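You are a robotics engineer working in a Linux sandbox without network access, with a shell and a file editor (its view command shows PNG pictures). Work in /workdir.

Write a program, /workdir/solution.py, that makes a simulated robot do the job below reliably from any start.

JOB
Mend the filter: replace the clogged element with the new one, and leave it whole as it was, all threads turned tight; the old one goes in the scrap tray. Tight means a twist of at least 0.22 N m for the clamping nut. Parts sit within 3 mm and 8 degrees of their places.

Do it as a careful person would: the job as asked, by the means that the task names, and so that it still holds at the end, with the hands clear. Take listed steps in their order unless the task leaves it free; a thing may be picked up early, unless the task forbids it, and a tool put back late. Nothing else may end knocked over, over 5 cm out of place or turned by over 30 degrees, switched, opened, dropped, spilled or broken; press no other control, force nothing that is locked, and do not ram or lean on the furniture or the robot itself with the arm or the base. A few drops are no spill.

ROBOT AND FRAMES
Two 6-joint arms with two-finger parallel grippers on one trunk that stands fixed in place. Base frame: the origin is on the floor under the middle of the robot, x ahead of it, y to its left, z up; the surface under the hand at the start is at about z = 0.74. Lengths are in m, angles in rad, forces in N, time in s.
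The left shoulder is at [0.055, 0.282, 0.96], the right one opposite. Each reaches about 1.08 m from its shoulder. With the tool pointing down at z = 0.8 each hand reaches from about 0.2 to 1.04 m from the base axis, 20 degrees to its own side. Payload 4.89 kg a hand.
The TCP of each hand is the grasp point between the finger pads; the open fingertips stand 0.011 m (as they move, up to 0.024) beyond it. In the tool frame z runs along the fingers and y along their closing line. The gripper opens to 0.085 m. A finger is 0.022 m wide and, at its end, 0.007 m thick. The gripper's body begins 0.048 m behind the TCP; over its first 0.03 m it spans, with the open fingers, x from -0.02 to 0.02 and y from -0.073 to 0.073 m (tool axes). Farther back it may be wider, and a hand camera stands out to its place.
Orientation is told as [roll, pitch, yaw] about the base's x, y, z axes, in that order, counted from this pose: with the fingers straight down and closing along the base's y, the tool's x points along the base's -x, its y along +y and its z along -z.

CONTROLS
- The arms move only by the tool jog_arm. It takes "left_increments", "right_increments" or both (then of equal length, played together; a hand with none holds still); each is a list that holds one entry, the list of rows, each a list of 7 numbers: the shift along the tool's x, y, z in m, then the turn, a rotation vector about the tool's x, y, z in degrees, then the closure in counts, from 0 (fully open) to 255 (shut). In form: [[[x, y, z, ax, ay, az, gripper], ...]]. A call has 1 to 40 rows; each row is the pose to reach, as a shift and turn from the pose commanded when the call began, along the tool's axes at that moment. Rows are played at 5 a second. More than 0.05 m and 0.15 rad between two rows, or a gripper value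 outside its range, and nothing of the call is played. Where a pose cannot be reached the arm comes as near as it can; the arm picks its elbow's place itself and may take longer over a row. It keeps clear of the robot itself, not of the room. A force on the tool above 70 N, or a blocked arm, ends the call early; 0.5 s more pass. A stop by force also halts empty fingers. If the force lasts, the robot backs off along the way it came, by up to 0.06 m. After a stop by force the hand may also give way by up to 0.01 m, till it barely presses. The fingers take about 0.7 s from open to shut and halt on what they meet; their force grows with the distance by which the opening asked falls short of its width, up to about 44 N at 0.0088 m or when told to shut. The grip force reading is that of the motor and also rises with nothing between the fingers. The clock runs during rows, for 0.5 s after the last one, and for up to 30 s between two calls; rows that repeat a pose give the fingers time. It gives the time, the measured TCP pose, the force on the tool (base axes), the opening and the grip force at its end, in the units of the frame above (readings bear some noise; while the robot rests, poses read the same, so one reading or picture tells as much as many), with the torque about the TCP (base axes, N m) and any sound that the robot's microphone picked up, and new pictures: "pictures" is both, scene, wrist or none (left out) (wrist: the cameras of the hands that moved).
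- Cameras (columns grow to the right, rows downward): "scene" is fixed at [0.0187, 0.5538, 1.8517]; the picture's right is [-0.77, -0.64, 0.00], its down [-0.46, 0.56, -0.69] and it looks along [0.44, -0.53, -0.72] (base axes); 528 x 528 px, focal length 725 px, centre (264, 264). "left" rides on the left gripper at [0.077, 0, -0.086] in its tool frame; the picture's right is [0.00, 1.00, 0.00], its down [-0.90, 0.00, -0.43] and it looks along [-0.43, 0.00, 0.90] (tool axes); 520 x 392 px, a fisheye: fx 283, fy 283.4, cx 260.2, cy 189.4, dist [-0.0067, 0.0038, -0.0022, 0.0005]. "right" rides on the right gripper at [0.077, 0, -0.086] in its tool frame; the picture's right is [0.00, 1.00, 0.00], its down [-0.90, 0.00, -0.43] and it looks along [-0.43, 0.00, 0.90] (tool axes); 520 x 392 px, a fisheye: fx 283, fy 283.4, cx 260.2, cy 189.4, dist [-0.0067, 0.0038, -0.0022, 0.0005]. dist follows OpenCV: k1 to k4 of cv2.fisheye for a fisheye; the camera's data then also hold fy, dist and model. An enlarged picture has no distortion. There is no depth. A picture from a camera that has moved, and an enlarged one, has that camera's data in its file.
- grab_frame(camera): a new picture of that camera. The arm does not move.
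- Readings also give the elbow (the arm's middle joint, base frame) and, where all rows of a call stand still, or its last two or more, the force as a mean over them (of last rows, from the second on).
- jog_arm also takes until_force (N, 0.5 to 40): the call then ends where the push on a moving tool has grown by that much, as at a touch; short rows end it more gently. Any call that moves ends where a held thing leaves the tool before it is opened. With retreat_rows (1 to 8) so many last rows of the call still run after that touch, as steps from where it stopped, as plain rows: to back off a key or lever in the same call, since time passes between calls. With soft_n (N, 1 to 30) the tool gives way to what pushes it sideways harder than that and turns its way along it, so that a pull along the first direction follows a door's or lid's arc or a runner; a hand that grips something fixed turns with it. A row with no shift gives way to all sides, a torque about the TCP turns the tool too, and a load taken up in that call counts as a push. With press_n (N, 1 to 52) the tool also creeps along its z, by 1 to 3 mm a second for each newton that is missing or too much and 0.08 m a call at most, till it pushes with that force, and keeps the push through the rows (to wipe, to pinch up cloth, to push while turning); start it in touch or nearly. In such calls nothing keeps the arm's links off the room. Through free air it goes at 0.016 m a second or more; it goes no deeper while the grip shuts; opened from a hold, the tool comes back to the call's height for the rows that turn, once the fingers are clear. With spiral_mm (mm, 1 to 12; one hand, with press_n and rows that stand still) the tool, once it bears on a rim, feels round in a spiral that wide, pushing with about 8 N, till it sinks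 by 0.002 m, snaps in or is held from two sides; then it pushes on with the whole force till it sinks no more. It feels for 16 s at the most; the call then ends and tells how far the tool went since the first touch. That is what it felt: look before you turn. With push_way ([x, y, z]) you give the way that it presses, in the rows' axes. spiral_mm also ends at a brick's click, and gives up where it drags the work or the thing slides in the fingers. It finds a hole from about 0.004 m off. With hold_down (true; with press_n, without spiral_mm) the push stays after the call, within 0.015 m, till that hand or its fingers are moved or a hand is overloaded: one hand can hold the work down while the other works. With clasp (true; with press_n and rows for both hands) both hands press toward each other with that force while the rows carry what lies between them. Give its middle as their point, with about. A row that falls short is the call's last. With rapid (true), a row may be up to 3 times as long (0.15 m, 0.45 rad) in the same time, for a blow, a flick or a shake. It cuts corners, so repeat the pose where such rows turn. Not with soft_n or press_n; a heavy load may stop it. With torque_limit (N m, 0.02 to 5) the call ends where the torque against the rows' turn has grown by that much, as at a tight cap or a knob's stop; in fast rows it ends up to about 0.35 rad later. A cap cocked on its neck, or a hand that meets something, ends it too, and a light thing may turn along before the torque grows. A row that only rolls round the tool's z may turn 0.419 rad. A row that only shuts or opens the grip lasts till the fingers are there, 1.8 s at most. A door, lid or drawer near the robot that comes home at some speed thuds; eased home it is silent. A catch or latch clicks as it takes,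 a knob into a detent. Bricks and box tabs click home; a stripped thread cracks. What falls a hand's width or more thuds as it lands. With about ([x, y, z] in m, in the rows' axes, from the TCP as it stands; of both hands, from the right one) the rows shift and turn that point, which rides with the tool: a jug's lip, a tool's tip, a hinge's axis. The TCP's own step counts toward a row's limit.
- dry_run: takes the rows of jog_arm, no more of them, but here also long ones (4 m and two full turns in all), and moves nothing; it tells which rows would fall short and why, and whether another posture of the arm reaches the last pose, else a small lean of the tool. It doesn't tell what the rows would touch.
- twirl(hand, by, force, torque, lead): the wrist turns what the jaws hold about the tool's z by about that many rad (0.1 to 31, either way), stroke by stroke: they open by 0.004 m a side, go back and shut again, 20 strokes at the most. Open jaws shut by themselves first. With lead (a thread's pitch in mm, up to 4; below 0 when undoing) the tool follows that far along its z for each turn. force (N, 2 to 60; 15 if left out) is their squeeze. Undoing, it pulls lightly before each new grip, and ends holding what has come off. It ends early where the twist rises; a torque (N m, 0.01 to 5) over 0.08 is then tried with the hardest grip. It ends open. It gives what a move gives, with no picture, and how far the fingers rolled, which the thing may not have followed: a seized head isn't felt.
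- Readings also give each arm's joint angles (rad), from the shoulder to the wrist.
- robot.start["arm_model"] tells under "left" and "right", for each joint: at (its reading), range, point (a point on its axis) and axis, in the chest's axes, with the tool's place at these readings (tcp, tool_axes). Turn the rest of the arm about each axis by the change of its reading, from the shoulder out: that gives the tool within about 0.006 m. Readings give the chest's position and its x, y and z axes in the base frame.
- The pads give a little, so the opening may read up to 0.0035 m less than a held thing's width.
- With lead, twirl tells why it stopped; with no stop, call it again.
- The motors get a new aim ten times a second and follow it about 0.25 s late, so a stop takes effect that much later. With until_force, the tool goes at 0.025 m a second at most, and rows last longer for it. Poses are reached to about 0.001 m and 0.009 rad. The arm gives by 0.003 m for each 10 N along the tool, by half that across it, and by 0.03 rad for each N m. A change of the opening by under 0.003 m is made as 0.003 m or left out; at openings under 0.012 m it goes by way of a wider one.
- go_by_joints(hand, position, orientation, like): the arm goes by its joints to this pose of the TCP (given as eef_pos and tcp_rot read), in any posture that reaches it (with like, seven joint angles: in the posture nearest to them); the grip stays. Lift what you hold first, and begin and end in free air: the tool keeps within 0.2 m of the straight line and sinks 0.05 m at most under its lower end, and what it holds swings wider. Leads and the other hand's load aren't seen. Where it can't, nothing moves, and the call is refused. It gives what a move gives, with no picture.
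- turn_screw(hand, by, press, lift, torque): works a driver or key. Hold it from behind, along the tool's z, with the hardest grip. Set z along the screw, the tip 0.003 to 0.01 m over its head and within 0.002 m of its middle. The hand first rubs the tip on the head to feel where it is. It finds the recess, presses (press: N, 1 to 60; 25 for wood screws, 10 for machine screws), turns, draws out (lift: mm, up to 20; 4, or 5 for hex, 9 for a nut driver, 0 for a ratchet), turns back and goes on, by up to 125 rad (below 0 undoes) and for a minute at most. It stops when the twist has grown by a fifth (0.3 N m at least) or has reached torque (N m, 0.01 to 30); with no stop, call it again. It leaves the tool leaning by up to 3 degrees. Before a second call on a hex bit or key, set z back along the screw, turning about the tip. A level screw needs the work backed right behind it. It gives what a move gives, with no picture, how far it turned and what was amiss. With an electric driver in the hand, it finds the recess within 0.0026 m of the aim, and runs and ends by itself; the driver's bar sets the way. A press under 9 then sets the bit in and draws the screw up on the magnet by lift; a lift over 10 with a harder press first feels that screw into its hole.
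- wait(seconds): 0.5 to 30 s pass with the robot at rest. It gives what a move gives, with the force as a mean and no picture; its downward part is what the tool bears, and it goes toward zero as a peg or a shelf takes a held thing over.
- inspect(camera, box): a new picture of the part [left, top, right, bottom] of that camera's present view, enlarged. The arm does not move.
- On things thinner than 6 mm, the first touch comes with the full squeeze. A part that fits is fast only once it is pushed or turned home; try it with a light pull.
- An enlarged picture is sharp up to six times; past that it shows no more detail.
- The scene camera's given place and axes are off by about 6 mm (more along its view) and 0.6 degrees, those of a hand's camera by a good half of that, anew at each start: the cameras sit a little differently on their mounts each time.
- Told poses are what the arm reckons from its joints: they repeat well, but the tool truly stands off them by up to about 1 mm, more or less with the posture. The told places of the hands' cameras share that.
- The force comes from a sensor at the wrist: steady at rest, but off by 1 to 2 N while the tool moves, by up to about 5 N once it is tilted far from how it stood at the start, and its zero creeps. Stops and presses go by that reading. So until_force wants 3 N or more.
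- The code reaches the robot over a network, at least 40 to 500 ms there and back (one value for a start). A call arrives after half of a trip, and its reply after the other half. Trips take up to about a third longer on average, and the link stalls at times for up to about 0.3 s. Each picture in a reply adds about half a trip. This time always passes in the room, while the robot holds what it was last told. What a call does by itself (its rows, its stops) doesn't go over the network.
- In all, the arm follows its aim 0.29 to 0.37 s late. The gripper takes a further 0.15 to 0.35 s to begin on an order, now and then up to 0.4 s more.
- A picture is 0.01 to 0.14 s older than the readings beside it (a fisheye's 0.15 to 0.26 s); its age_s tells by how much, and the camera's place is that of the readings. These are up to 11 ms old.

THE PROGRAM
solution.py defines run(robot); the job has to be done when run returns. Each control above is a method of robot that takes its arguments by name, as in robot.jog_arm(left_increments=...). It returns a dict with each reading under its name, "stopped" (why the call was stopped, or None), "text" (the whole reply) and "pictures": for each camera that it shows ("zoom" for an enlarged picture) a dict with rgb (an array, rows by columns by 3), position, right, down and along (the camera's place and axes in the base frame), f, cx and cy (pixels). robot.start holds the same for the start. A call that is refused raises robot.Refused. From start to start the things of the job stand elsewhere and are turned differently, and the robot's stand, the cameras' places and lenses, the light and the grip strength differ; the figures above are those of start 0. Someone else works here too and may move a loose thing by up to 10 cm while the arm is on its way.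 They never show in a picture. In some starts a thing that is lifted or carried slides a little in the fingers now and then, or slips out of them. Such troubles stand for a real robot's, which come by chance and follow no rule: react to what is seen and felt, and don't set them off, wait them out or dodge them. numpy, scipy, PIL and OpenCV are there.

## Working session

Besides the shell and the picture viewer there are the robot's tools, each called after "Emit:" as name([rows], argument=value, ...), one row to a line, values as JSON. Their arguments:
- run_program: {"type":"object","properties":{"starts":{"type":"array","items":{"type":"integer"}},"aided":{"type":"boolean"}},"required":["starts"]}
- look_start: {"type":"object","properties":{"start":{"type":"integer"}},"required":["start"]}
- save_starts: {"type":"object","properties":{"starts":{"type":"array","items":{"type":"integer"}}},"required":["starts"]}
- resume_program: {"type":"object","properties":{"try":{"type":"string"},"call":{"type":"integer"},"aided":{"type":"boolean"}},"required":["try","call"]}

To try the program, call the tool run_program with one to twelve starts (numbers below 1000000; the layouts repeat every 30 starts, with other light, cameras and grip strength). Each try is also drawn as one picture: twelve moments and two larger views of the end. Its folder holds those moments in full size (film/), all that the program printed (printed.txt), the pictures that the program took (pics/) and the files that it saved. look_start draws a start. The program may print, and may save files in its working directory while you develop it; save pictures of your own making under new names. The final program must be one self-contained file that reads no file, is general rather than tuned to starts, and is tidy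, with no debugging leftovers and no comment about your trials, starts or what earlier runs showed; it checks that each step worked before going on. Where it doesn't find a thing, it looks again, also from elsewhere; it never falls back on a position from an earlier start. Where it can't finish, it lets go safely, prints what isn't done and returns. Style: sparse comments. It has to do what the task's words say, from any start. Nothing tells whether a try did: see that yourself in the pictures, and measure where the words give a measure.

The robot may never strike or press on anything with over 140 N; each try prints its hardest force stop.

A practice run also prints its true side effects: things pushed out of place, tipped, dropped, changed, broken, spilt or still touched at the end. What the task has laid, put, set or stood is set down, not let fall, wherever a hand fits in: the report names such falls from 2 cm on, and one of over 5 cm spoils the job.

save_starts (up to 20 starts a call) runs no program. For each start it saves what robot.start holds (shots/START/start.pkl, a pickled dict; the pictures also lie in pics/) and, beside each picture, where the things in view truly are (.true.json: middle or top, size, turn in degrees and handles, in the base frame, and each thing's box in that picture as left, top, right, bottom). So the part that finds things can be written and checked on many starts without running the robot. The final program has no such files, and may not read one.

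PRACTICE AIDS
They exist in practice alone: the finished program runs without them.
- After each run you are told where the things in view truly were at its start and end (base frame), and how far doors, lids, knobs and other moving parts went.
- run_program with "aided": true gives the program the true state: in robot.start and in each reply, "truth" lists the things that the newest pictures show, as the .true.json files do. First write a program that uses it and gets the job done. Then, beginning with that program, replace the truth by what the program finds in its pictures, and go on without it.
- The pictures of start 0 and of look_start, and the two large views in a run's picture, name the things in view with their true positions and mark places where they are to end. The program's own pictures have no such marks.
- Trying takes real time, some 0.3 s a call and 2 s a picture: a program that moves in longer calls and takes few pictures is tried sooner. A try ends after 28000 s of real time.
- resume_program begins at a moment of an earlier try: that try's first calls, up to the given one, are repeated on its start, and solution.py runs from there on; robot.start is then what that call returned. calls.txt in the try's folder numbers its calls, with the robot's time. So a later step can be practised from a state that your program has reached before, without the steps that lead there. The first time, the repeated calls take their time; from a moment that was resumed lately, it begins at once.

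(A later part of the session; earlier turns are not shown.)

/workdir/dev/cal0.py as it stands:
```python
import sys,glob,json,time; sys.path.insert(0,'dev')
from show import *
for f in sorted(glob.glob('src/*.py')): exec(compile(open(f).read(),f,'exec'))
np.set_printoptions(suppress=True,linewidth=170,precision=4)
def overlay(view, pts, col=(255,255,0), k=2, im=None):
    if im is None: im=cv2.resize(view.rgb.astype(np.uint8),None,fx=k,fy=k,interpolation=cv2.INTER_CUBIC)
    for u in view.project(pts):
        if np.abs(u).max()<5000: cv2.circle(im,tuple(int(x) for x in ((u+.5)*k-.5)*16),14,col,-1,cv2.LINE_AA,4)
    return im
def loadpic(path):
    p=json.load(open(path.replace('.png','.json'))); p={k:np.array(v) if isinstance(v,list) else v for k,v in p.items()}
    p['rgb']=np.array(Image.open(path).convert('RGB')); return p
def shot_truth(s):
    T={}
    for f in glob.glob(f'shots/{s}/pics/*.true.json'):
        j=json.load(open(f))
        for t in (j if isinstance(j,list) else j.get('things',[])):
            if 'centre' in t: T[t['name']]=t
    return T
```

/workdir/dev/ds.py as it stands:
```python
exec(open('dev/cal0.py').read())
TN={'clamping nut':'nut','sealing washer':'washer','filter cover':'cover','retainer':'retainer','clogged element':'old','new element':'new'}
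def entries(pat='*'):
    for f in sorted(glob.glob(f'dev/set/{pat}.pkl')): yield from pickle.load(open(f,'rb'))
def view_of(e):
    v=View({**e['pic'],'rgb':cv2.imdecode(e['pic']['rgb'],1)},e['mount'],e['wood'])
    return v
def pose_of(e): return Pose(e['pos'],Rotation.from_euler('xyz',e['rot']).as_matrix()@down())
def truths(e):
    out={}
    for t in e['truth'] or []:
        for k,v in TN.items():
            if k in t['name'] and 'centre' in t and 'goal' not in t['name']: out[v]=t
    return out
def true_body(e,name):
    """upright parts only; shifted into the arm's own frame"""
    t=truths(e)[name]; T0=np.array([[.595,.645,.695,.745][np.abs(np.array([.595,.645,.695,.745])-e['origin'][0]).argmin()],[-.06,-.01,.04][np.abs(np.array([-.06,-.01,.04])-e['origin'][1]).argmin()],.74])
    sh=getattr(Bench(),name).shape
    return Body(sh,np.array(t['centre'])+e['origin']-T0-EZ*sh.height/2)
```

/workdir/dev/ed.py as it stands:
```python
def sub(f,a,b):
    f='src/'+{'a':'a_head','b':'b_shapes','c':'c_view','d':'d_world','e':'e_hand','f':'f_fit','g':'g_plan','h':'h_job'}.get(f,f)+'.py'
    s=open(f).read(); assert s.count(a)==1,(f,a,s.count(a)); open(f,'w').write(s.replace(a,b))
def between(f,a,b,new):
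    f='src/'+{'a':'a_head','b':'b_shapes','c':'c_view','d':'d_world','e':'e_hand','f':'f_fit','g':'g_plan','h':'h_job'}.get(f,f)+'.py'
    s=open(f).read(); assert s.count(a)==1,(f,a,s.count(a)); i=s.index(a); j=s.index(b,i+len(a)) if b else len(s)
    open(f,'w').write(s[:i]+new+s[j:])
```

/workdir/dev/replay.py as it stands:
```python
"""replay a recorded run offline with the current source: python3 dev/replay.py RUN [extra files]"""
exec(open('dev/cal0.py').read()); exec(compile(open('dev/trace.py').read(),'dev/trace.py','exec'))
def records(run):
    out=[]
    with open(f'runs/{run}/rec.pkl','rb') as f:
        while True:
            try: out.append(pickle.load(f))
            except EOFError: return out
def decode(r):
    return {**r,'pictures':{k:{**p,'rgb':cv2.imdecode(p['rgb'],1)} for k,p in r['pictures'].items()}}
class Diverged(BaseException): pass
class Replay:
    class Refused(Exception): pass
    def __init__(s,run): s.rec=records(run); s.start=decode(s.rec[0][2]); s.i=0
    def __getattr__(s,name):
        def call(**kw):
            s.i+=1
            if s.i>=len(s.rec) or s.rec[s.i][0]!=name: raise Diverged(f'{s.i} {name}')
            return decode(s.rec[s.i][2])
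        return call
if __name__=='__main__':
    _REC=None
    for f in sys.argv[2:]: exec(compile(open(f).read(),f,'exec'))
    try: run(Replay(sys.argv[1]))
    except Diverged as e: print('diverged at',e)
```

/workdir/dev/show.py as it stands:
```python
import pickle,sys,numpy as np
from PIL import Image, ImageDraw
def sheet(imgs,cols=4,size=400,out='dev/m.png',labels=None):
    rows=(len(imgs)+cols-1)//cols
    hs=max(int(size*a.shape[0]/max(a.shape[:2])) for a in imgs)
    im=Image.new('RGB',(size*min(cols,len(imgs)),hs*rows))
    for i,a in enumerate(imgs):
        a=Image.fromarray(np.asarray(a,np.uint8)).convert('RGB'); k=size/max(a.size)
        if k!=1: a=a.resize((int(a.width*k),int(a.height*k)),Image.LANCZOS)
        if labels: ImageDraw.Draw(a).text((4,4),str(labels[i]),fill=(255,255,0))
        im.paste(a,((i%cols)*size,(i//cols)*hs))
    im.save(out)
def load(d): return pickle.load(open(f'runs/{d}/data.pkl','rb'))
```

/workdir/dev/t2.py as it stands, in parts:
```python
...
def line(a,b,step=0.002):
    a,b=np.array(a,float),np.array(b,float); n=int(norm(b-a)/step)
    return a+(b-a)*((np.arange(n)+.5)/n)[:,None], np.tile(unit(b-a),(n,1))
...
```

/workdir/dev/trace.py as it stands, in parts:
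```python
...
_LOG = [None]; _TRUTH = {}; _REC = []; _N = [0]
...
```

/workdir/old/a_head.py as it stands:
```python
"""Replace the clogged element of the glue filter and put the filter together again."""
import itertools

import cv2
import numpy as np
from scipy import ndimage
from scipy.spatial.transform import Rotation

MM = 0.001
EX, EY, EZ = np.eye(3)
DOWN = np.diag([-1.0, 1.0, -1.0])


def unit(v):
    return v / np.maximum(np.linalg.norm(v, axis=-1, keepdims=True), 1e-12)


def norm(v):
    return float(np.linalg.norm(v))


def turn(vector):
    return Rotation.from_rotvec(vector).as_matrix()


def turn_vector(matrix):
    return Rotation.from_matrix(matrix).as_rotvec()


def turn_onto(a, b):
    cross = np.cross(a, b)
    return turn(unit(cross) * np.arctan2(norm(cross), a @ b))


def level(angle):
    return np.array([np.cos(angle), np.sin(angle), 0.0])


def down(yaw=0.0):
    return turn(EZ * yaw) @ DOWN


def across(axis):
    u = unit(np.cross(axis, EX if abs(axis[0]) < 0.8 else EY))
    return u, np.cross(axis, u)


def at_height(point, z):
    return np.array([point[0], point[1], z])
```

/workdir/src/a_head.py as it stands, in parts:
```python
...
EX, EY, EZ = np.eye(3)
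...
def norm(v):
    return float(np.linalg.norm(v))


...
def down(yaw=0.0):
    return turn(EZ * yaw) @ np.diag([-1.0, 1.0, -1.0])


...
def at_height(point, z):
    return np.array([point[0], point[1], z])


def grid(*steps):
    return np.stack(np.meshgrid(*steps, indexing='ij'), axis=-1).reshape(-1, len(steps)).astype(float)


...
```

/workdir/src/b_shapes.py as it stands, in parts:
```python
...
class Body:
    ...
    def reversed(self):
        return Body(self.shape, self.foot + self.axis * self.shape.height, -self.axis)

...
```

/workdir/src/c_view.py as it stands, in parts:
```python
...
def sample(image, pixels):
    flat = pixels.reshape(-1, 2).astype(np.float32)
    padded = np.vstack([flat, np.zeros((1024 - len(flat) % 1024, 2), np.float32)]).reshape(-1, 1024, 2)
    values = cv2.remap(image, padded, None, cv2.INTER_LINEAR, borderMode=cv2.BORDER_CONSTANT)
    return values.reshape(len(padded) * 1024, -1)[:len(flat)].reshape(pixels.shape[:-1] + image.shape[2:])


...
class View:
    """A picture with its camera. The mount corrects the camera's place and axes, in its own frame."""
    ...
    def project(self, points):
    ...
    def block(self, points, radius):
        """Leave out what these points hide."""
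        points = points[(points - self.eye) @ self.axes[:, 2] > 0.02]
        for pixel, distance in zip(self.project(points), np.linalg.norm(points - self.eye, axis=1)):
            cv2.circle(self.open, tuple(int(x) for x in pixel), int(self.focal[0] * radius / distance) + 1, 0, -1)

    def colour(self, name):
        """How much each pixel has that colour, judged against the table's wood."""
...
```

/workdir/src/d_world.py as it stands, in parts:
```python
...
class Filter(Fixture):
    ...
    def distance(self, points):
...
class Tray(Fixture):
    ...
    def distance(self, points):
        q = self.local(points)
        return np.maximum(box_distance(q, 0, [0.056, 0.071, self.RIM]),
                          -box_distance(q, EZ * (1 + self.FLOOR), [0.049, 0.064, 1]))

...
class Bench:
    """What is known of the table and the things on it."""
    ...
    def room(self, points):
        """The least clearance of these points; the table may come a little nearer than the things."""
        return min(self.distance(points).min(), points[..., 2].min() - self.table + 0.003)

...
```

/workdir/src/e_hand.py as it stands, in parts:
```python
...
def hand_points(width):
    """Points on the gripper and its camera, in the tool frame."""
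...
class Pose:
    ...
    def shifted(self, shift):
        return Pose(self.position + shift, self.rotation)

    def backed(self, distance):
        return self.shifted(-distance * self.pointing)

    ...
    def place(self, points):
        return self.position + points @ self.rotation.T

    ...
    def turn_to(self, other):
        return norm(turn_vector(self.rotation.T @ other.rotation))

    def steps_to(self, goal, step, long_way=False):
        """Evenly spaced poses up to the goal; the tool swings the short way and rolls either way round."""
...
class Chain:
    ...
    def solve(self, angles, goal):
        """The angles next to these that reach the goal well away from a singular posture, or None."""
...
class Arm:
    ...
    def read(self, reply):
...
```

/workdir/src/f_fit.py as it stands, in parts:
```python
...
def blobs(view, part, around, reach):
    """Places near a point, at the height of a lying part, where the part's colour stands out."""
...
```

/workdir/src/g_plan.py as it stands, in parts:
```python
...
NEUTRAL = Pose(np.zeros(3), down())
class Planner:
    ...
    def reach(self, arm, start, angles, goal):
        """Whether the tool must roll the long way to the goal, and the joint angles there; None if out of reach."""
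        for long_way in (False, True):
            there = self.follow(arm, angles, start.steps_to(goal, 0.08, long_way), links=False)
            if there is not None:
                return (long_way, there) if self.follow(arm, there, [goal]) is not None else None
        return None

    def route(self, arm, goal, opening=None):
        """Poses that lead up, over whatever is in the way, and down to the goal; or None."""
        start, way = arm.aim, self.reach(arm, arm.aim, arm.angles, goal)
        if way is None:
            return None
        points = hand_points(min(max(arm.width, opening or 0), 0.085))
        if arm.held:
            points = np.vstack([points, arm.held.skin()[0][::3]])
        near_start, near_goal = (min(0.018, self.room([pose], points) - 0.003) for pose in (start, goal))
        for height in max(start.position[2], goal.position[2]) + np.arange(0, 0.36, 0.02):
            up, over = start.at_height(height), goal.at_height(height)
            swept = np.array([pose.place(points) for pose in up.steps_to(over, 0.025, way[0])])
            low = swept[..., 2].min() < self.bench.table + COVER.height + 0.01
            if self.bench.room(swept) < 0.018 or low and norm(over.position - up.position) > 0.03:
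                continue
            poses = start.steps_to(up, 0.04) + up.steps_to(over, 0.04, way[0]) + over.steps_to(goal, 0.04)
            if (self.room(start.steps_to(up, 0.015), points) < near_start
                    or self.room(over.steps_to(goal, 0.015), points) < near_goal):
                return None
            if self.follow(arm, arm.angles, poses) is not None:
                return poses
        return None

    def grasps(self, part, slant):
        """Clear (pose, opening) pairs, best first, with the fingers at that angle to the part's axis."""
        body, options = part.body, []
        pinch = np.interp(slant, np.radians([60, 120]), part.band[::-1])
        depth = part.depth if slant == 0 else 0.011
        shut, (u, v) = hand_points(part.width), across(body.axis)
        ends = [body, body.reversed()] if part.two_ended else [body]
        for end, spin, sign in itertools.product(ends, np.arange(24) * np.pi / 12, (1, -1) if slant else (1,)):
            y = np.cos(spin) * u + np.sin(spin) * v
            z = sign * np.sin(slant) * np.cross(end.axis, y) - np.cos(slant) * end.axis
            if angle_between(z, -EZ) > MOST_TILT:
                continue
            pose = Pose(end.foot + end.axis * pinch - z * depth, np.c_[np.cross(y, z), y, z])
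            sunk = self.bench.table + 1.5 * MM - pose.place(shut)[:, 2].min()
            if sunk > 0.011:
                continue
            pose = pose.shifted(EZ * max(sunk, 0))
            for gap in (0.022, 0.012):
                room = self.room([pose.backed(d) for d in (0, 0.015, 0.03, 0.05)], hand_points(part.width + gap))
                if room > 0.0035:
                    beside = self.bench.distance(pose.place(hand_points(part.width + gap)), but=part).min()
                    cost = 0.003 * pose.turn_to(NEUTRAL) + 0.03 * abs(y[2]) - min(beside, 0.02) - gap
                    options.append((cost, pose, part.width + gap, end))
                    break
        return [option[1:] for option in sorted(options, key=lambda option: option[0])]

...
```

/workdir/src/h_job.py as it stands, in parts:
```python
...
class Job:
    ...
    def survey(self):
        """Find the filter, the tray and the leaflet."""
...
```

```bash
cd /workdir && cat > dev/t11.py <<'E'
exec(open('dev/replay.py').read().replace("__name__=='__main__'","0"))
R=Replay('022_start23'); J=Job(R); _LOG[0]=sys.stdout; J.survey()
a=J.left
for yaw in (-1.7,1.7,0):
    g=Pose(J.bench.filter.origin+EZ*.21,down(yaw))
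    print(J.plan.reach(a,a.aim,a.angles,g), J.plan.route(a,g,.085) is None, J.plan.room([g],hand_points(.085)))
    ang=a.angles
    for p in a.aim.steps_to(g,.08):
        ang=a.chain.solve(ang,p); print(p.position,ang)
        if ang is None: break
    break
E
python3 dev/t11.py
```

```text
     > survey [ 0.7444 -0.0129  0.74  ] -0.05 [ 0.78   -0.2473  0.74  ] 0.02 [0.9129 0.1    0.74  ] -0.07 [5.7s]
(False, array([ 0.3981,  0.8191,  0.9022,  1.7217,  1.5707, -1.302 ])) True 0.029872735936237425
[0.5897 0.182  1.1395] [0.1903 0.1725 1.3918 1.5643 1.5708 0.0706]
[0.6016 0.167  1.1249] [ 0.2117  0.2147  1.3781  1.5928  1.5708 -0.0296]
[0.6135 0.152  1.1104] [ 0.232   0.2582  1.3608  1.619   1.5708 -0.1309]
[0.6254 0.137  1.0958] [ 0.2512  0.303   1.3399  1.6429  1.5708 -0.2332]
[0.6373 0.1221 1.0812] [ 0.2694  0.3489  1.3154  1.6643  1.5708 -0.3366]
[0.6492 0.1071 1.0666] [ 0.2867  0.3959  1.2872  1.6831  1.5708 -0.4409]
[0.6611 0.0921 1.052 ] [ 0.3031  0.444   1.2551  1.6993  1.5708 -0.5461]
[0.673  0.0771 1.0375] [ 0.3187  0.4933  1.2191  1.7125  1.5708 -0.652 ]
[0.6849 0.0621 1.0229] [ 0.3335  0.5437  1.1789  1.7228  1.5708 -0.7588]
[0.6968 0.0471 1.0083] [ 0.3477  0.5954  1.1343  1.7299  1.5708 -0.8662]
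[0.7087 0.0321 0.9937] [ 0.3612  0.6486  1.0849  1.7337  1.5708 -0.9743]
[0.7206 0.0171 0.9792] [ 0.3741  0.7033  1.0302  1.7338  1.5708 -1.0829]
[0.7325 0.0021 0.9646] [ 0.3864  0.76    0.9697  1.73    1.5708 -1.1922]
[ 0.7444 -0.0129  0.95  ] [ 0.3981  0.8191  0.9022  1.7217  1.5707 -1.302 ]
```

```bash
cd /workdir && python3 - <<'E'
exec(open('dev/ed.py').read())
sub('g','''        for height in max(start.position[2], goal.position[2]) + np.arange(0, 0.36, 0.02):
            up, over = start.at_height(height), goal.at_height(height)
''','''        for height in np.arange(min(start.position[2], goal.position[2]), self.bench.table + 0.5, 0.02):
            up, over = (pose.at_height(max(height, pose.position[2])) for pose in (start, goal))
''')
sub('g',"low and norm(over.position - up.position) > 0.03","low and norm((over.position - up.position)[:2]) > 0.03")
sub('g','''            pose = pose.shifted(EZ * max(sunk, 0))
            for gap in (0.022, 0.012):
                room = self.room([pose.backed(d) for d in (0, 0.015, 0.03, 0.05)], hand_points(part.width + gap))
                if room > 0.0035:
                    beside = self.bench.distance(pose.place(hand_points(part.width + gap)), but=part).min()
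                    cost = 0.003 * pose.turn_to(NEUTRAL) + 0.03 * abs(y[2]) - min(beside, 0.02) - gap
                    options.append((cost, pose, part.width + gap, end))
                    break
''','''            for gap, rise in itertools.product(opened, (0, 0.002)):
                grasp = pose.shifted(EZ * (max(sunk, 0) + rise))
                if self.room([grasp.backed(d) for d in (0, 0.015, 0.03, 0.05)], opened[gap]) > 0.003:
                    beside = self.bench.distance(grasp.place(opened[gap]), but=part).min()
                    cost = 0.003 * grasp.turn_to(NEUTRAL) + 0.03 * abs(y[2]) - min(beside, 0.02) - gap
                    options.append((cost, grasp, part.width + gap, end))
                    break
''')
sub('g','''        ends = [body, body.reversed()]''','''        opened = {gap: hand_points(part.width + gap) for gap in (0.022, 0.012)}
        ends = [body, body.reversed()]''')
E
cat > dev/t12.py <<'E'
exec(open('dev/ds.py').read())
ims=[];done=set()
for e in entries():
    if e['kind']=='grab_frame' and e['ctx'] and 'find new' in e['ctx'][0] and e['run'] not in done:
        done.add(e['run']); v=view_of(e); v.block(pose_of(e).place(hand_points(.085)),.006)
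        b=Bench(); t=np.array(truths(e)['new']['centre']); near=e['origin']+EY*.14
        F=Filter(e['origin'],0); c=sorted(blobs(v,b.new,near,.45),key=lambda x:-x[0])
        tr=[(round(s,2),round(norm((p-t)[:2]),3)) for s,p in c if norm((p-t)[:2])<.05]
        fl=[round(s,2) for s,p in c if F.distance(np.linspace(v.eye,p,80)).min()<.004]
        ot=[(round(s,2),(p-e['origin'])[:2].round(2).tolist()) for s,p in c if norm((p-t)[:2])>=.05 and F.distance(np.linspace(v.eye,p,80)).min()>=.004 and p[0]<e['origin'][0]+.09 and p[0]>.3 and abs(p[1])<.5]
        print(e['run'],'true',*[f'{a}/{b}' for a,b in tr],'filter',*fl,'other',*[f'{a}{b}' for a,b in ot[:4]])
        if len(ims)<8 and e['run'][-2:] in ('29','t0','20','13'): ims+=[v.rgb,np.dstack([v.colour('steel')]*3)*255]
sheet(ims,4,400)
E
python3 dev/t12.py
```

```text
019_start1 true 0.3499999940395355/0.008 filter 0.37 0.34 0.23 0.14 0.12 other 0.41999998688697815[0.08, 0.27] 0.3400000035762787[0.09, 0.17]
022_start0 true 0.3700000047683716/0.026 0.05000000074505806/0.02 filter 0.4 0.38 0.31 0.2 0.2 0.06 other
022_start13 true 0.3400000035762787/0.019 filter 0.39 0.32 0.27 0.2 0.2 0.15 other
022_start2 true 0.3799999952316284/0.018 filter 0.41 0.38 0.31 0.19 0.19 0.14 other
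022_start20 true filter 0.4 0.38 0.3 0.23 0.22 0.18 other
022_start24 true 0.3799999952316284/0.019 filter 0.4 0.4 0.29 0.24 0.19 0.13 other
022_start27 true 0.3400000035762787/0.019 filter 0.38 0.37 0.31 0.18 0.17 0.07 other
022_start29 true filter 0.4 0.4 0.3 0.22 0.19 0.08 other
022_start3 true 0.3400000035762787/0.007 filter 0.39 0.36 0.31 0.19 0.17 0.15 other
022_start5 true 0.33000001311302185/0.01 filter 0.4 0.4 0.33 0.21 0.19 0.1 other
022_start6 true 0.3499999940395355/0.024 0.03999999910593033/0.022 filter 0.39 0.38 0.29 0.2 0.18 0.14 other
022_start9 true 0.30000001192092896/0.002 filter 0.39 0.38 0.32 0.2 0.14 0.1 other
```

View /workdir/dev/m.png

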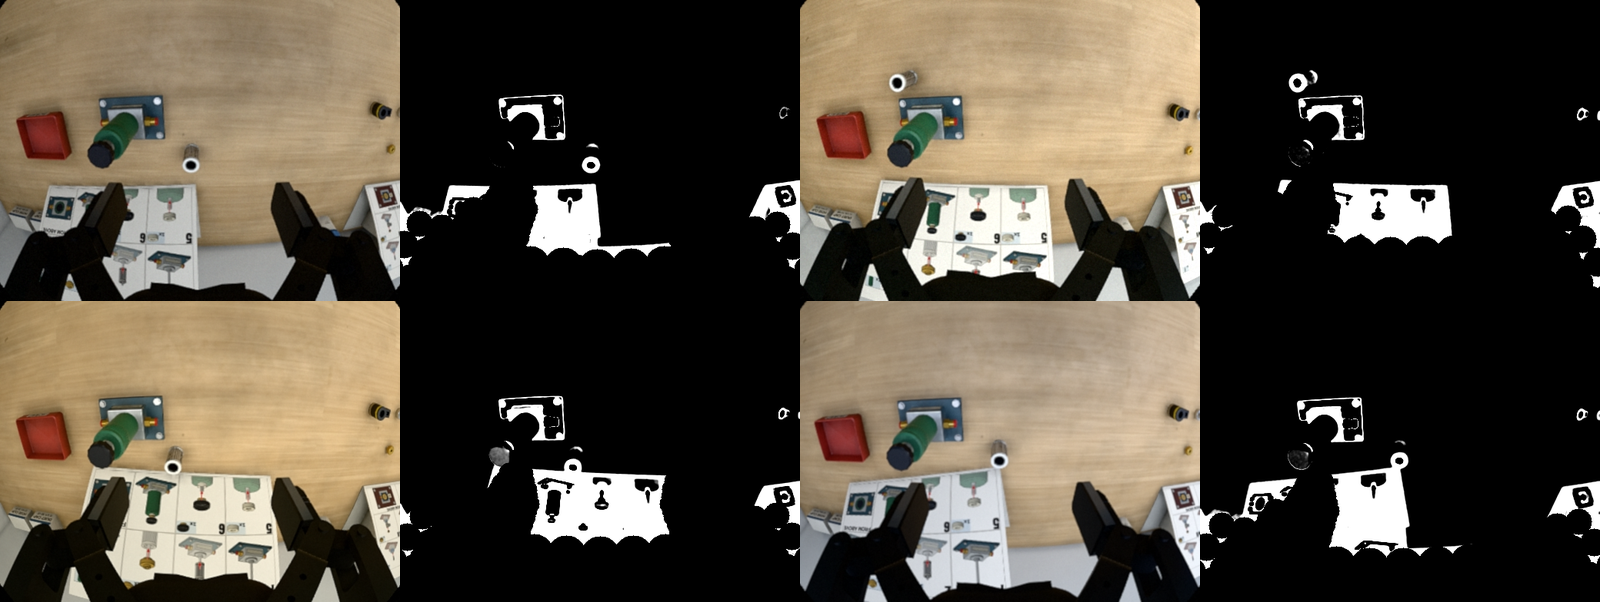

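```bash
cd /workdir && cat > dev/t13.py <<'E'
exec(open('dev/cal0.py').read())
ims=[]
for s in (0,3,6,8,9,15,18,23,26,27,29,21):
    S=pickle.load(open(f'shots/{s}/start.pkl','rb')); acc=0;w=0; o=np.array(shot_truth(s)['filter cover']['centre']); o[2]=.74
    xs,ys=np.arange(.5,-.5,-.004),np.arange(1.0,-.7,-.004); P=o+grid(xs,ys,[0])
    for h in ('right','left'):
        v=View(S['pictures'][h],np.zeros(6)); v.block(np.array(S[h+'_eef_pos'])+hand_points(.085)@down(S[h+'_tcp_rot'][2]).T,.006)
        px=v.project(P); op=sample(v.open,px)*np.exp(-np.linalg.norm(P-v.eye,axis=1)/.04).astype(float); acc=acc+sample(v.rgb,px)*op[:,None]; w=w+op
    im=(acc/np.maximum(w,1e-30)[:,None]).reshape(len(xs),len(ys),3).clip(0,255).astype(np.uint8).copy()
    for y in np.arange(-.6,1,.1): cv2.line(im,(int((1-y)/.004),0),(int((1-y)/.004),249 if abs(abs(y)-.5)<.01 else 6),(0,255,255),1)
    for x in np.arange(-.4,.5,.1): cv2.line(im,(0,int((.5-x)/.004)),(424 if abs(x-.3)<.01 else 6,int((.5-x)/.004)),(0,255,255),1)
    ims.append(im)
sheet(ims,3,560)
E
python3 dev/t13.py
```

```text
(no output)
```

View /workdir/dev/m.png

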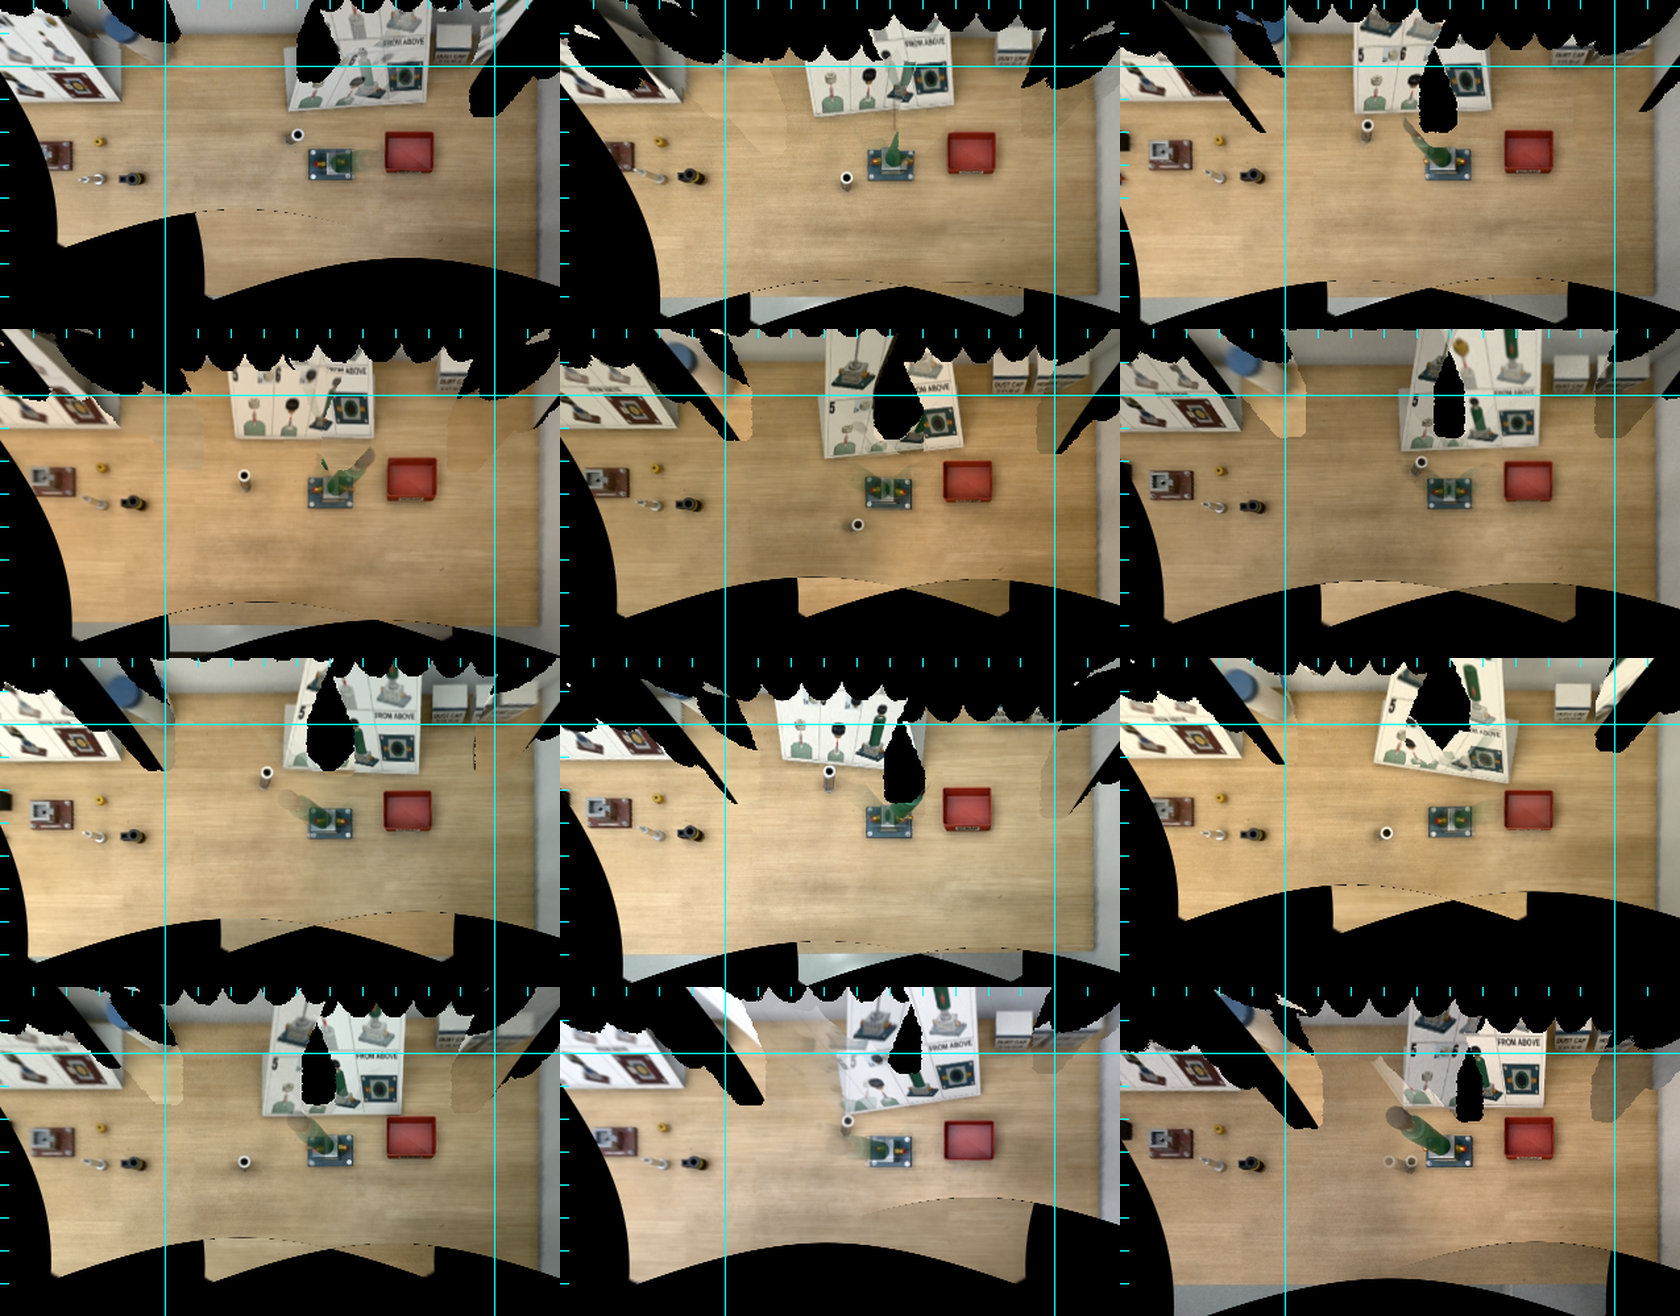

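```bash
cd /workdir && wc -l src/*.py && cat src/a_head.py src/b_shapes.py src/c_view.py
```

```text
   96 src/a_head.py
  100 src/b_shapes.py
  140 src/c_view.py
  174 src/d_world.py
  205 src/e_hand.py
  111 src/f_fit.py
  140 src/g_plan.py
  467 src/h_job.py
 1433 total
"""Replace the clogged element of the glue filter and put the filter together again."""
import contextlib
import itertools

import cv2
import numpy as np
from scipy import ndimage
from scipy.spatial.transform import Rotation

MM = 0.001
EX, EY, EZ = np.eye(3)
TABLE_ABOUT = 0.74


class Trouble(Exception):
    """The job cannot go on."""


class Setback(Exception):
    """A step went wrong and is worth another go."""


# ---------------------------------------------------------------- geometry

def unit(v):
    return v / np.maximum(np.linalg.norm(v, axis=-1, keepdims=True), 1e-12)


def norm(v):
    return float(np.linalg.norm(v))


def angle_between(a, b):
    return float(np.arctan2(norm(np.cross(a, b)), a @ b))


def turn(vector):
    return cv2.Rodrigues(np.asarray(vector, float))[0]


def turn_vector(matrix):
    return Rotation.from_matrix(matrix).as_rotvec()


def turn_onto(a, b):
    cross = np.cross(a, b)
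    return turn((unit(cross) if norm(cross) > 1e-9 else across(a)[0]) * angle_between(a, b))


def level(angle):
    return np.array([np.cos(angle), np.sin(angle), 0.0])


def down(yaw=0.0):
    return turn(EZ * yaw) @ np.diag([-1.0, 1.0, -1.0])


def across(axis):
    """Two directions square to the axis; the first is level."""
    u = unit(np.cross(EZ, axis)) if abs(axis[2]) < 0.99 else unit(np.cross(EY, axis))
    return u, np.cross(axis, u)


def at_height(point, z):
    return np.array([point[0], point[1], z])


def grid(*steps):
    return np.stack(np.meshgrid(*steps, indexing='ij'), axis=-1).reshape(-1, len(steps)).astype(float)


def spaced(reach, step):
    return np.linspace(-reach, reach, 2 * round(reach / step) + 1)


def circle(radius, height, count):
    return np.array([radius * level(a) + height * EZ for a in np.arange(count) * 2 * np.pi / count])


def box_distance(points, middle, half):
    out = np.abs(points - middle) - half
    return np.linalg.norm(np.maximum(out, 0), axis=-1) + np.minimum(out.max(axis=-1), 0)


def box_skin(low, high, step):
    points = grid(*(np.linspace(a, b, int(np.ceil((b - a) / step)) + 1) for a, b in zip(low, high)))
    return points[(np.isclose(points, low) | np.isclose(points, high)).any(axis=1)]


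SIGHT_STEPS = np.r_[0.6, 1.2, 2, 3:110:2.5, 110:200:6][:, None, None] * MM


def in_sight(points, eye, distance):
    return (distance(points + SIGHT_STEPS * unit(eye - points)) > -0.1 * MM).all(axis=0)


# ---------------------------------------------------------------- shapes

class Shape:
    """A turned part. Profiles are (radius, height) in mm from its foot; rims are the edges that show."""

    def __init__(self, outer, bore, rims):
        self.outer, self.bore, self.rims = (np.array(p, float) * MM for p in (outer, bore, rims))
        self.radius, self.height = self.outer.max(axis=0)
        self.size = np.hypot(self.radius, self.height / 2)
        line = np.vstack([[self.bore[0, 0], 0], self.outer, [self.bore[-1, 0], self.height]])
        points, normals = [], []
        for p, q in zip(line, line[1:]):
            count = int(norm(q - p) / 0.004 + 0.7)
            for k in range(count):
                r, h = p + (q - p) * (k + 0.5) / count
                around = max(6, int(2 * np.pi * r / 0.005))
                points.append(circle(r, h, around))
                normals.append(unit(circle((q - p)[1], (p - q)[0], around)))
        self.points, self.normals = np.vstack(points), np.vstack(normals)

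    @staticmethod
    def radius_at(profile, h):
        return np.interp(h, profile[:, 1] + np.arange(len(profile)) * 1e-9, profile[:, 0])


class Body:
    """A shape with the place of its foot and the direction of its axis."""

    def __init__(self, shape, foot, axis=EZ):
        self.shape, self.foot, self.axis = shape, foot, axis
        self.middle = foot + axis * shape.height / 2
        self.tilt = angle_between(axis, EZ)

    def moved(self, shift, rotation=np.eye(3), pivot=0.0):
        return Body(self.shape, rotation @ (self.foot - pivot) + pivot + shift, rotation @ self.axis)

    def reversed(self):
        return Body(self.shape, self.foot + self.axis * self.shape.height, -self.axis)

    def lowest(self):
        r, h = self.shape.outer.T
        return self.foot[2] + (h * self.axis[2] - r * np.sin(self.tilt)).min()

    def resting(self, point):
        """Shifted so that its middle is over that point and its lowest edge as high as it."""
        return self.moved(point - at_height(self.middle, self.lowest()))

    def distance(self, points):
        """About how far the points are from the material; below zero inside it."""
        h = (points - self.foot) @ self.axis
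        r = np.sqrt(np.maximum(((points - self.foot) ** 2).sum(axis=-1) - h * h, 0))
        outer, bore = (Shape.radius_at(p, h) for p in (self.shape.outer, self.shape.bore))
        return np.maximum.reduce([r - outer, np.where(bore > 0, bore - r, -1.0), -h, h - self.shape.height])

    def skin(self):
        frame = np.array([*across(self.axis), self.axis])
        return self.foot + self.shape.points @ frame, self.shape.normals @ frame

    def edges(self, eye):
        """Points and tangents on the rims and on the flanks' outlines, where the eye sees them."""
        aside = (eye - self.foot) - self.axis * ((eye - self.foot) @ self.axis)
        u = unit(aside) if norm(aside) > MM else across(self.axis)[0]
        v = np.cross(self.axis, u)
        points, tangents = [], []
        for r, h in self.shape.rims:
            a = np.linspace(0, 2 * np.pi, int(np.clip(r / 0.25 / MM, 28, 80)), endpoint=False)[:, None]
            points.append(self.foot + self.axis * h + r * (np.cos(a) * u + np.sin(a) * v))
            tangents.append(np.cos(a) * v - np.sin(a) * u)
        for (r, low), (next_r, high) in zip(self.shape.outer, self.shape.outer[1:]):
            if r == next_r and high - low > 3 * MM and norm(aside) > 1.2 * r:
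                h = np.linspace(low + MM / 2, high - MM / 2, int(np.clip((high - low) / 1.5 / MM, 4, 30)))[:, None]
                a = np.arccos(r / norm(aside))
                for side in (-1, 1):
                    points.append(self.foot + self.axis * h + r * (np.cos(a) * u + side * np.sin(a) * v))
                    tangents.append(np.tile(self.axis, (len(h), 1)))
        points, tangents = np.vstack(points), np.vstack(tangents)
        seen = in_sight(points, eye, self.distance)
        return points[seen], tangents[seen]


NUT = Shape(outer=[(10, 0), (10, 9), (17, 9), (19.4, 11.2), (19.4, 22.3), (17, 25)],
            bore=[(4, 0), (4, 20), (0, 20), (0, 25)],
            rims=[(10, 0), (4, 0), (19.4, 11.2), (19.4, 22.3), (17, 25)])
WASHER = Shape(outer=[(11, 0), (11.5, 0.5), (11.5, 8.5), (11, 9)],
               bore=[(5.15, 0), (4.35, 0.8), (4.35, 8.2), (5.15, 9)],
               rims=[(11, 0), (11.5, 0.5), (11.5, 8.5), (11, 9), (5.15, 0), (4.35, 0.8), (4.35, 8.2), (5.15, 9)])
COVER = Shape(outer=[(25.9, 0), (25.9, 58), (26.4, 58), (26.4, 84), (25.9, 84), (25.9, 90.8), (23, 94)],
              bore=[(22.5, 0), (22.5, 88), (4.9, 88), (4.9, 94)],
              rims=[(25.9, 0), (22.5, 0), (25.9, 90.8), (23, 94), (4.9, 94)])
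RETAINER = Shape(outer=[(8.7, 0), (9.9, 1.2), (9.9, 6), (15.5, 6), (16, 6.5), (16, 15.5), (15.5, 16), (8, 16),
                        (8, 21.4), (7.4, 22)],
                 bore=[(5, 0), (4.4, 0.8), (4.4, 21.2), (5, 22)],
                 rims=[(8.7, 0), (9.9, 1.2), (15.5, 6), (16, 6.5), (16, 15.5), (15.5, 16), (8, 21.4), (7.4, 22),
                       (4.4, 0.8), (4.4, 21.2), (5, 22)])
ELEMENT = Shape(outer=[(15.3, 0), (15.9, 0.6), (15.9, 6.5), (15.5, 6.5), (15.5, 57.5), (15.9, 57.5), (15.9, 63.4),
                       (15.3, 64)],
                bore=[(11.1, 0), (10.35, 0.8), (10.35, 63.2), (11.1, 64)],
                rims=[(15.9, 0.6), (15.9, 6.5), (15.9, 57.5), (15.9, 63.4), (10.35, 0.8), (10.35, 63.2)])


# ---------------------------------------------------------------- pictures

def sample(image, pixels):
    flat = pixels.reshape(-1, 2).astype(np.float32)
    padded = np.vstack([flat, np.zeros((1024 - len(flat) % 1024, 2), np.float32)]).reshape(-1, 1024, 2)
    values = cv2.remap(image, padded, None, cv2.INTER_LINEAR, borderMode=cv2.BORDER_CONSTANT)
    return values.reshape(len(padded) * 1024, -1)[:len(flat)].reshape(pixels.shape[:-1] + image.shape[2:])


def above(value, limit, soft=0.05):
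    return np.clip((value - limit) / soft + 0.5, 0, 1)


class View:
    """A picture with its camera. The mount corrects the camera's place and axes, in its own frame."""

    def __init__(self, picture, mount, wood=None):
        self.rgb = np.asarray(picture['rgb'], np.float32)
        self.size = np.array(self.rgb.shape[1::-1])
        self.told_eye = np.array(picture['position'], float)
        self.told_axes = Rotation.from_matrix(np.c_[picture['right'], picture['down'], picture['along']]).as_matrix()
        self.focal = np.array([picture['f'], picture.get('fy', picture['f'])])
        self.centre = np.array([picture['cx'], picture['cy']]) - 0.5
        self.dist = picture.get('dist')
        self.wood, self.slopes, self.tints = wood, {}, None
        self.open = np.ones(self.rgb.shape[:2], np.float32)
        self.remount(mount)

    def remount(self, mount):
        self.eye = self.told_eye + self.told_axes @ mount[:3]
        self.axes = self.told_axes @ turn(mount[3:])

    def project(self, points):
        q = (points - self.eye) @ self.axes
        if self.dist is None:
            return self.centre + self.focal * q[..., :2] / np.maximum(q[..., 2:], 1e-6)
        r = np.maximum(np.linalg.norm(q[..., :2], axis=-1, keepdims=True), 1e-9)
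        angle = np.arctan2(r, q[..., 2:])
        bend = np.polyval([*self.dist[::-1], 1], np.minimum(angle * angle, 2))
        return self.centre + self.focal * q[..., :2] / r * angle * bend

    def covers(self, pixels, margin=4):
        return ((pixels > margin) & (pixels < self.size - 1 - margin)).all(axis=-1)

    def scale(self, point):
        """Pixels per metre at that point."""
        return norm(self.project(point + self.axes[:, 0] * MM) - self.project(point)) / MM

    def block(self, points, radius):
        """Leave out what these points hide."""
        points = points[(points - self.eye) @ self.axes[:, 2] > 0.02]
        for pixel, distance in zip(self.project(points), np.linalg.norm(points - self.eye, axis=1)):
            cv2.circle(self.open, tuple(int(x) for x in pixel), int(self.focal[0] * radius / distance) + 1, 0, -1)

    def colour(self, name):
        """How much each pixel has that colour, judged against the table's wood."""
        if self.tints is None:
            log = np.log((cv2.GaussianBlur(self.rgb, (0, 0), 0.8) + 10) / (self.wood + 10)).astype(np.float32)
            light, green, blue = log.mean(axis=2), log[..., 1] - log[..., 0], log[..., 2] - log[..., 1]
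            yellow = 0.33 * np.minimum(light, 0) - blue
            self.tints = dict(
                wood=above(green, -0.2) * above(-green, -0.08) * above(-yellow, -0.2) * above(-blue, -0.1),
                white=above(light, -0.15, 0.3) * above(blue, 0.1) * above(green, 0.05) * above(-green, -0.27),
                steel=above(light, -1, 0.3) * above(blue, 0.06) * above(green, 0.07) * above(-green, -0.25),
                green=above(green, 0.17) * above(green - blue, 0.3),
                teal=above(green, 0.28) * above(blue, 0.2),
                black=above(-light, 0.75, 0.2) * above(blue, -0.05, 0.1) * above(green, 0) * above(-green, -0.42),
                red=above(-green, 0.42, 0.1) * above(blue, -0.25, 0.1),
                brown=above(yellow, 0.22, 0.1) * above(-green, -0.08) * above(green, -0.55))
        return self.tints[name] * self.open

    def slope(self, blur):
        """The colour gradient's structure tensor (xx, xy, yy)."""
        if blur not in self.slopes:
            image = cv2.GaussianBlur(np.sqrt(self.rgb + 8), (0, 0), blur)
            gx, gy = (cv2.Sobel(image, cv2.CV_32F, *d, ksize=3) * (blur / 8) for d in ((1, 0), (0, 1)))
            self.slopes[blur] = np.dstack([(gx * gx).sum(axis=2), (gx * gy).sum(axis=2), (gy * gy).sum(axis=2)])
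        return self.slopes[blur]


class Outline:
    """A model's edges laid over a picture, and how they move there when it shifts or turns about a pivot."""

    FAINT = 0.09 ** 2

    def __init__(self, view, model, pivot):
        points, tangents = model.edges(view.eye)
        keep = view.covers(view.project(points))
        points, tangents = points[keep], tangents[keep]
        self.view, self.pixels = view, view.project(points)
        self.along = unit(view.project(points + 1e-5 * tangents) - self.pixels)
        self.normals = self.along[:, ::-1] * [1, -1]
        moves = [*np.eye(3), *(np.cross(e, points - pivot) for e in np.eye(3))]
        self.flow = np.stack([view.project(points + 1e-5 * m) - self.pixels for m in moves], axis=-1) / 1e-5

    def contrast(self, pixels, blur):
        """Squared contrast across and along the edge at each of its points."""
        s = sample(self.view.slope(blur), pixels)
        nx, ny = self.normals.T.astype(np.float32)
        cross = s[..., 0] * (nx * nx) + s[..., 1] * (2 * nx * ny) + s[..., 2] * (ny * ny)
        return cross, s[..., 0] + s[..., 2] - cross

    def match(self, shifts, blur):
        """How well the edges match after each of these small shifts."""
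        pixels = self.pixels + np.tensordot(shifts, self.flow[..., :3], axes=(1, 2))
        cross, along = self.contrast(pixels, blur)
        score = ((cross - 2 * along) / (cross + along + 4 * self.FAINT)).clip(-0.3, 1)
        return score.sum(axis=1) / max(len(self.pixels), 60)

    def measure(self, reach):
        """The offsets to the nearest fitting edges in the picture, their weights and their derivatives."""
        steps = spaced(reach + 0.5, 0.5)
        line = self.pixels + steps[:, None, None] * self.normals
        strip = line + np.array([-1.5, 0, 1.5])[:, None, None, None] * self.along
        cross, along = (c.mean(axis=0) for c in self.contrast(strip, 1.1))
        peak = (cross[1:-1] >= cross[:-2]) & (cross[1:-1] > cross[2:])
        clear = ((cross - 3 * along) / (cross + along + self.FAINT)).clip(0, 1)[1:-1] * peak
        k, i = (clear * np.exp(-(steps[1:-1, None] / reach) ** 2)).argmax(axis=0), np.arange(len(self.pixels))
        low, mid, high = (np.sqrt(np.maximum(cross[k + j, i], 0)) for j in range(3))
        offset = steps[k + 1] + (0.25 * (high - low) / np.maximum(2 * mid - low - high, 1e-9)).clip(-0.3, 0.3)
        return offset, clear[k, i], np.einsum('ni,nij->nj', self.normals, self.flow)


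REACHES = (14, 11, 8, 6, 5, 4, 3, 3)


def robust_step(offset, weight, jacobian, reach, prior, spread):
    """One robust least-squares step; prior is where the unknowns are expected, spread how surely."""
    step, noise = np.zeros(len(spread)), max(1.2, reach / 3)
    for _ in range(4):
        w = weight / (noise ** 2 + (offset - jacobian @ step) ** 2) / 3
        step = np.linalg.solve((jacobian.T * w) @ jacobian + np.diag(spread ** -2.0),
                               (jacobian.T * w) @ offset + prior / spread ** 2)
    return step


def agreement(offset, weight):
    return float(np.sum(weight * np.exp(-(offset / 2) ** 2))) / max(len(offset), 60)
```

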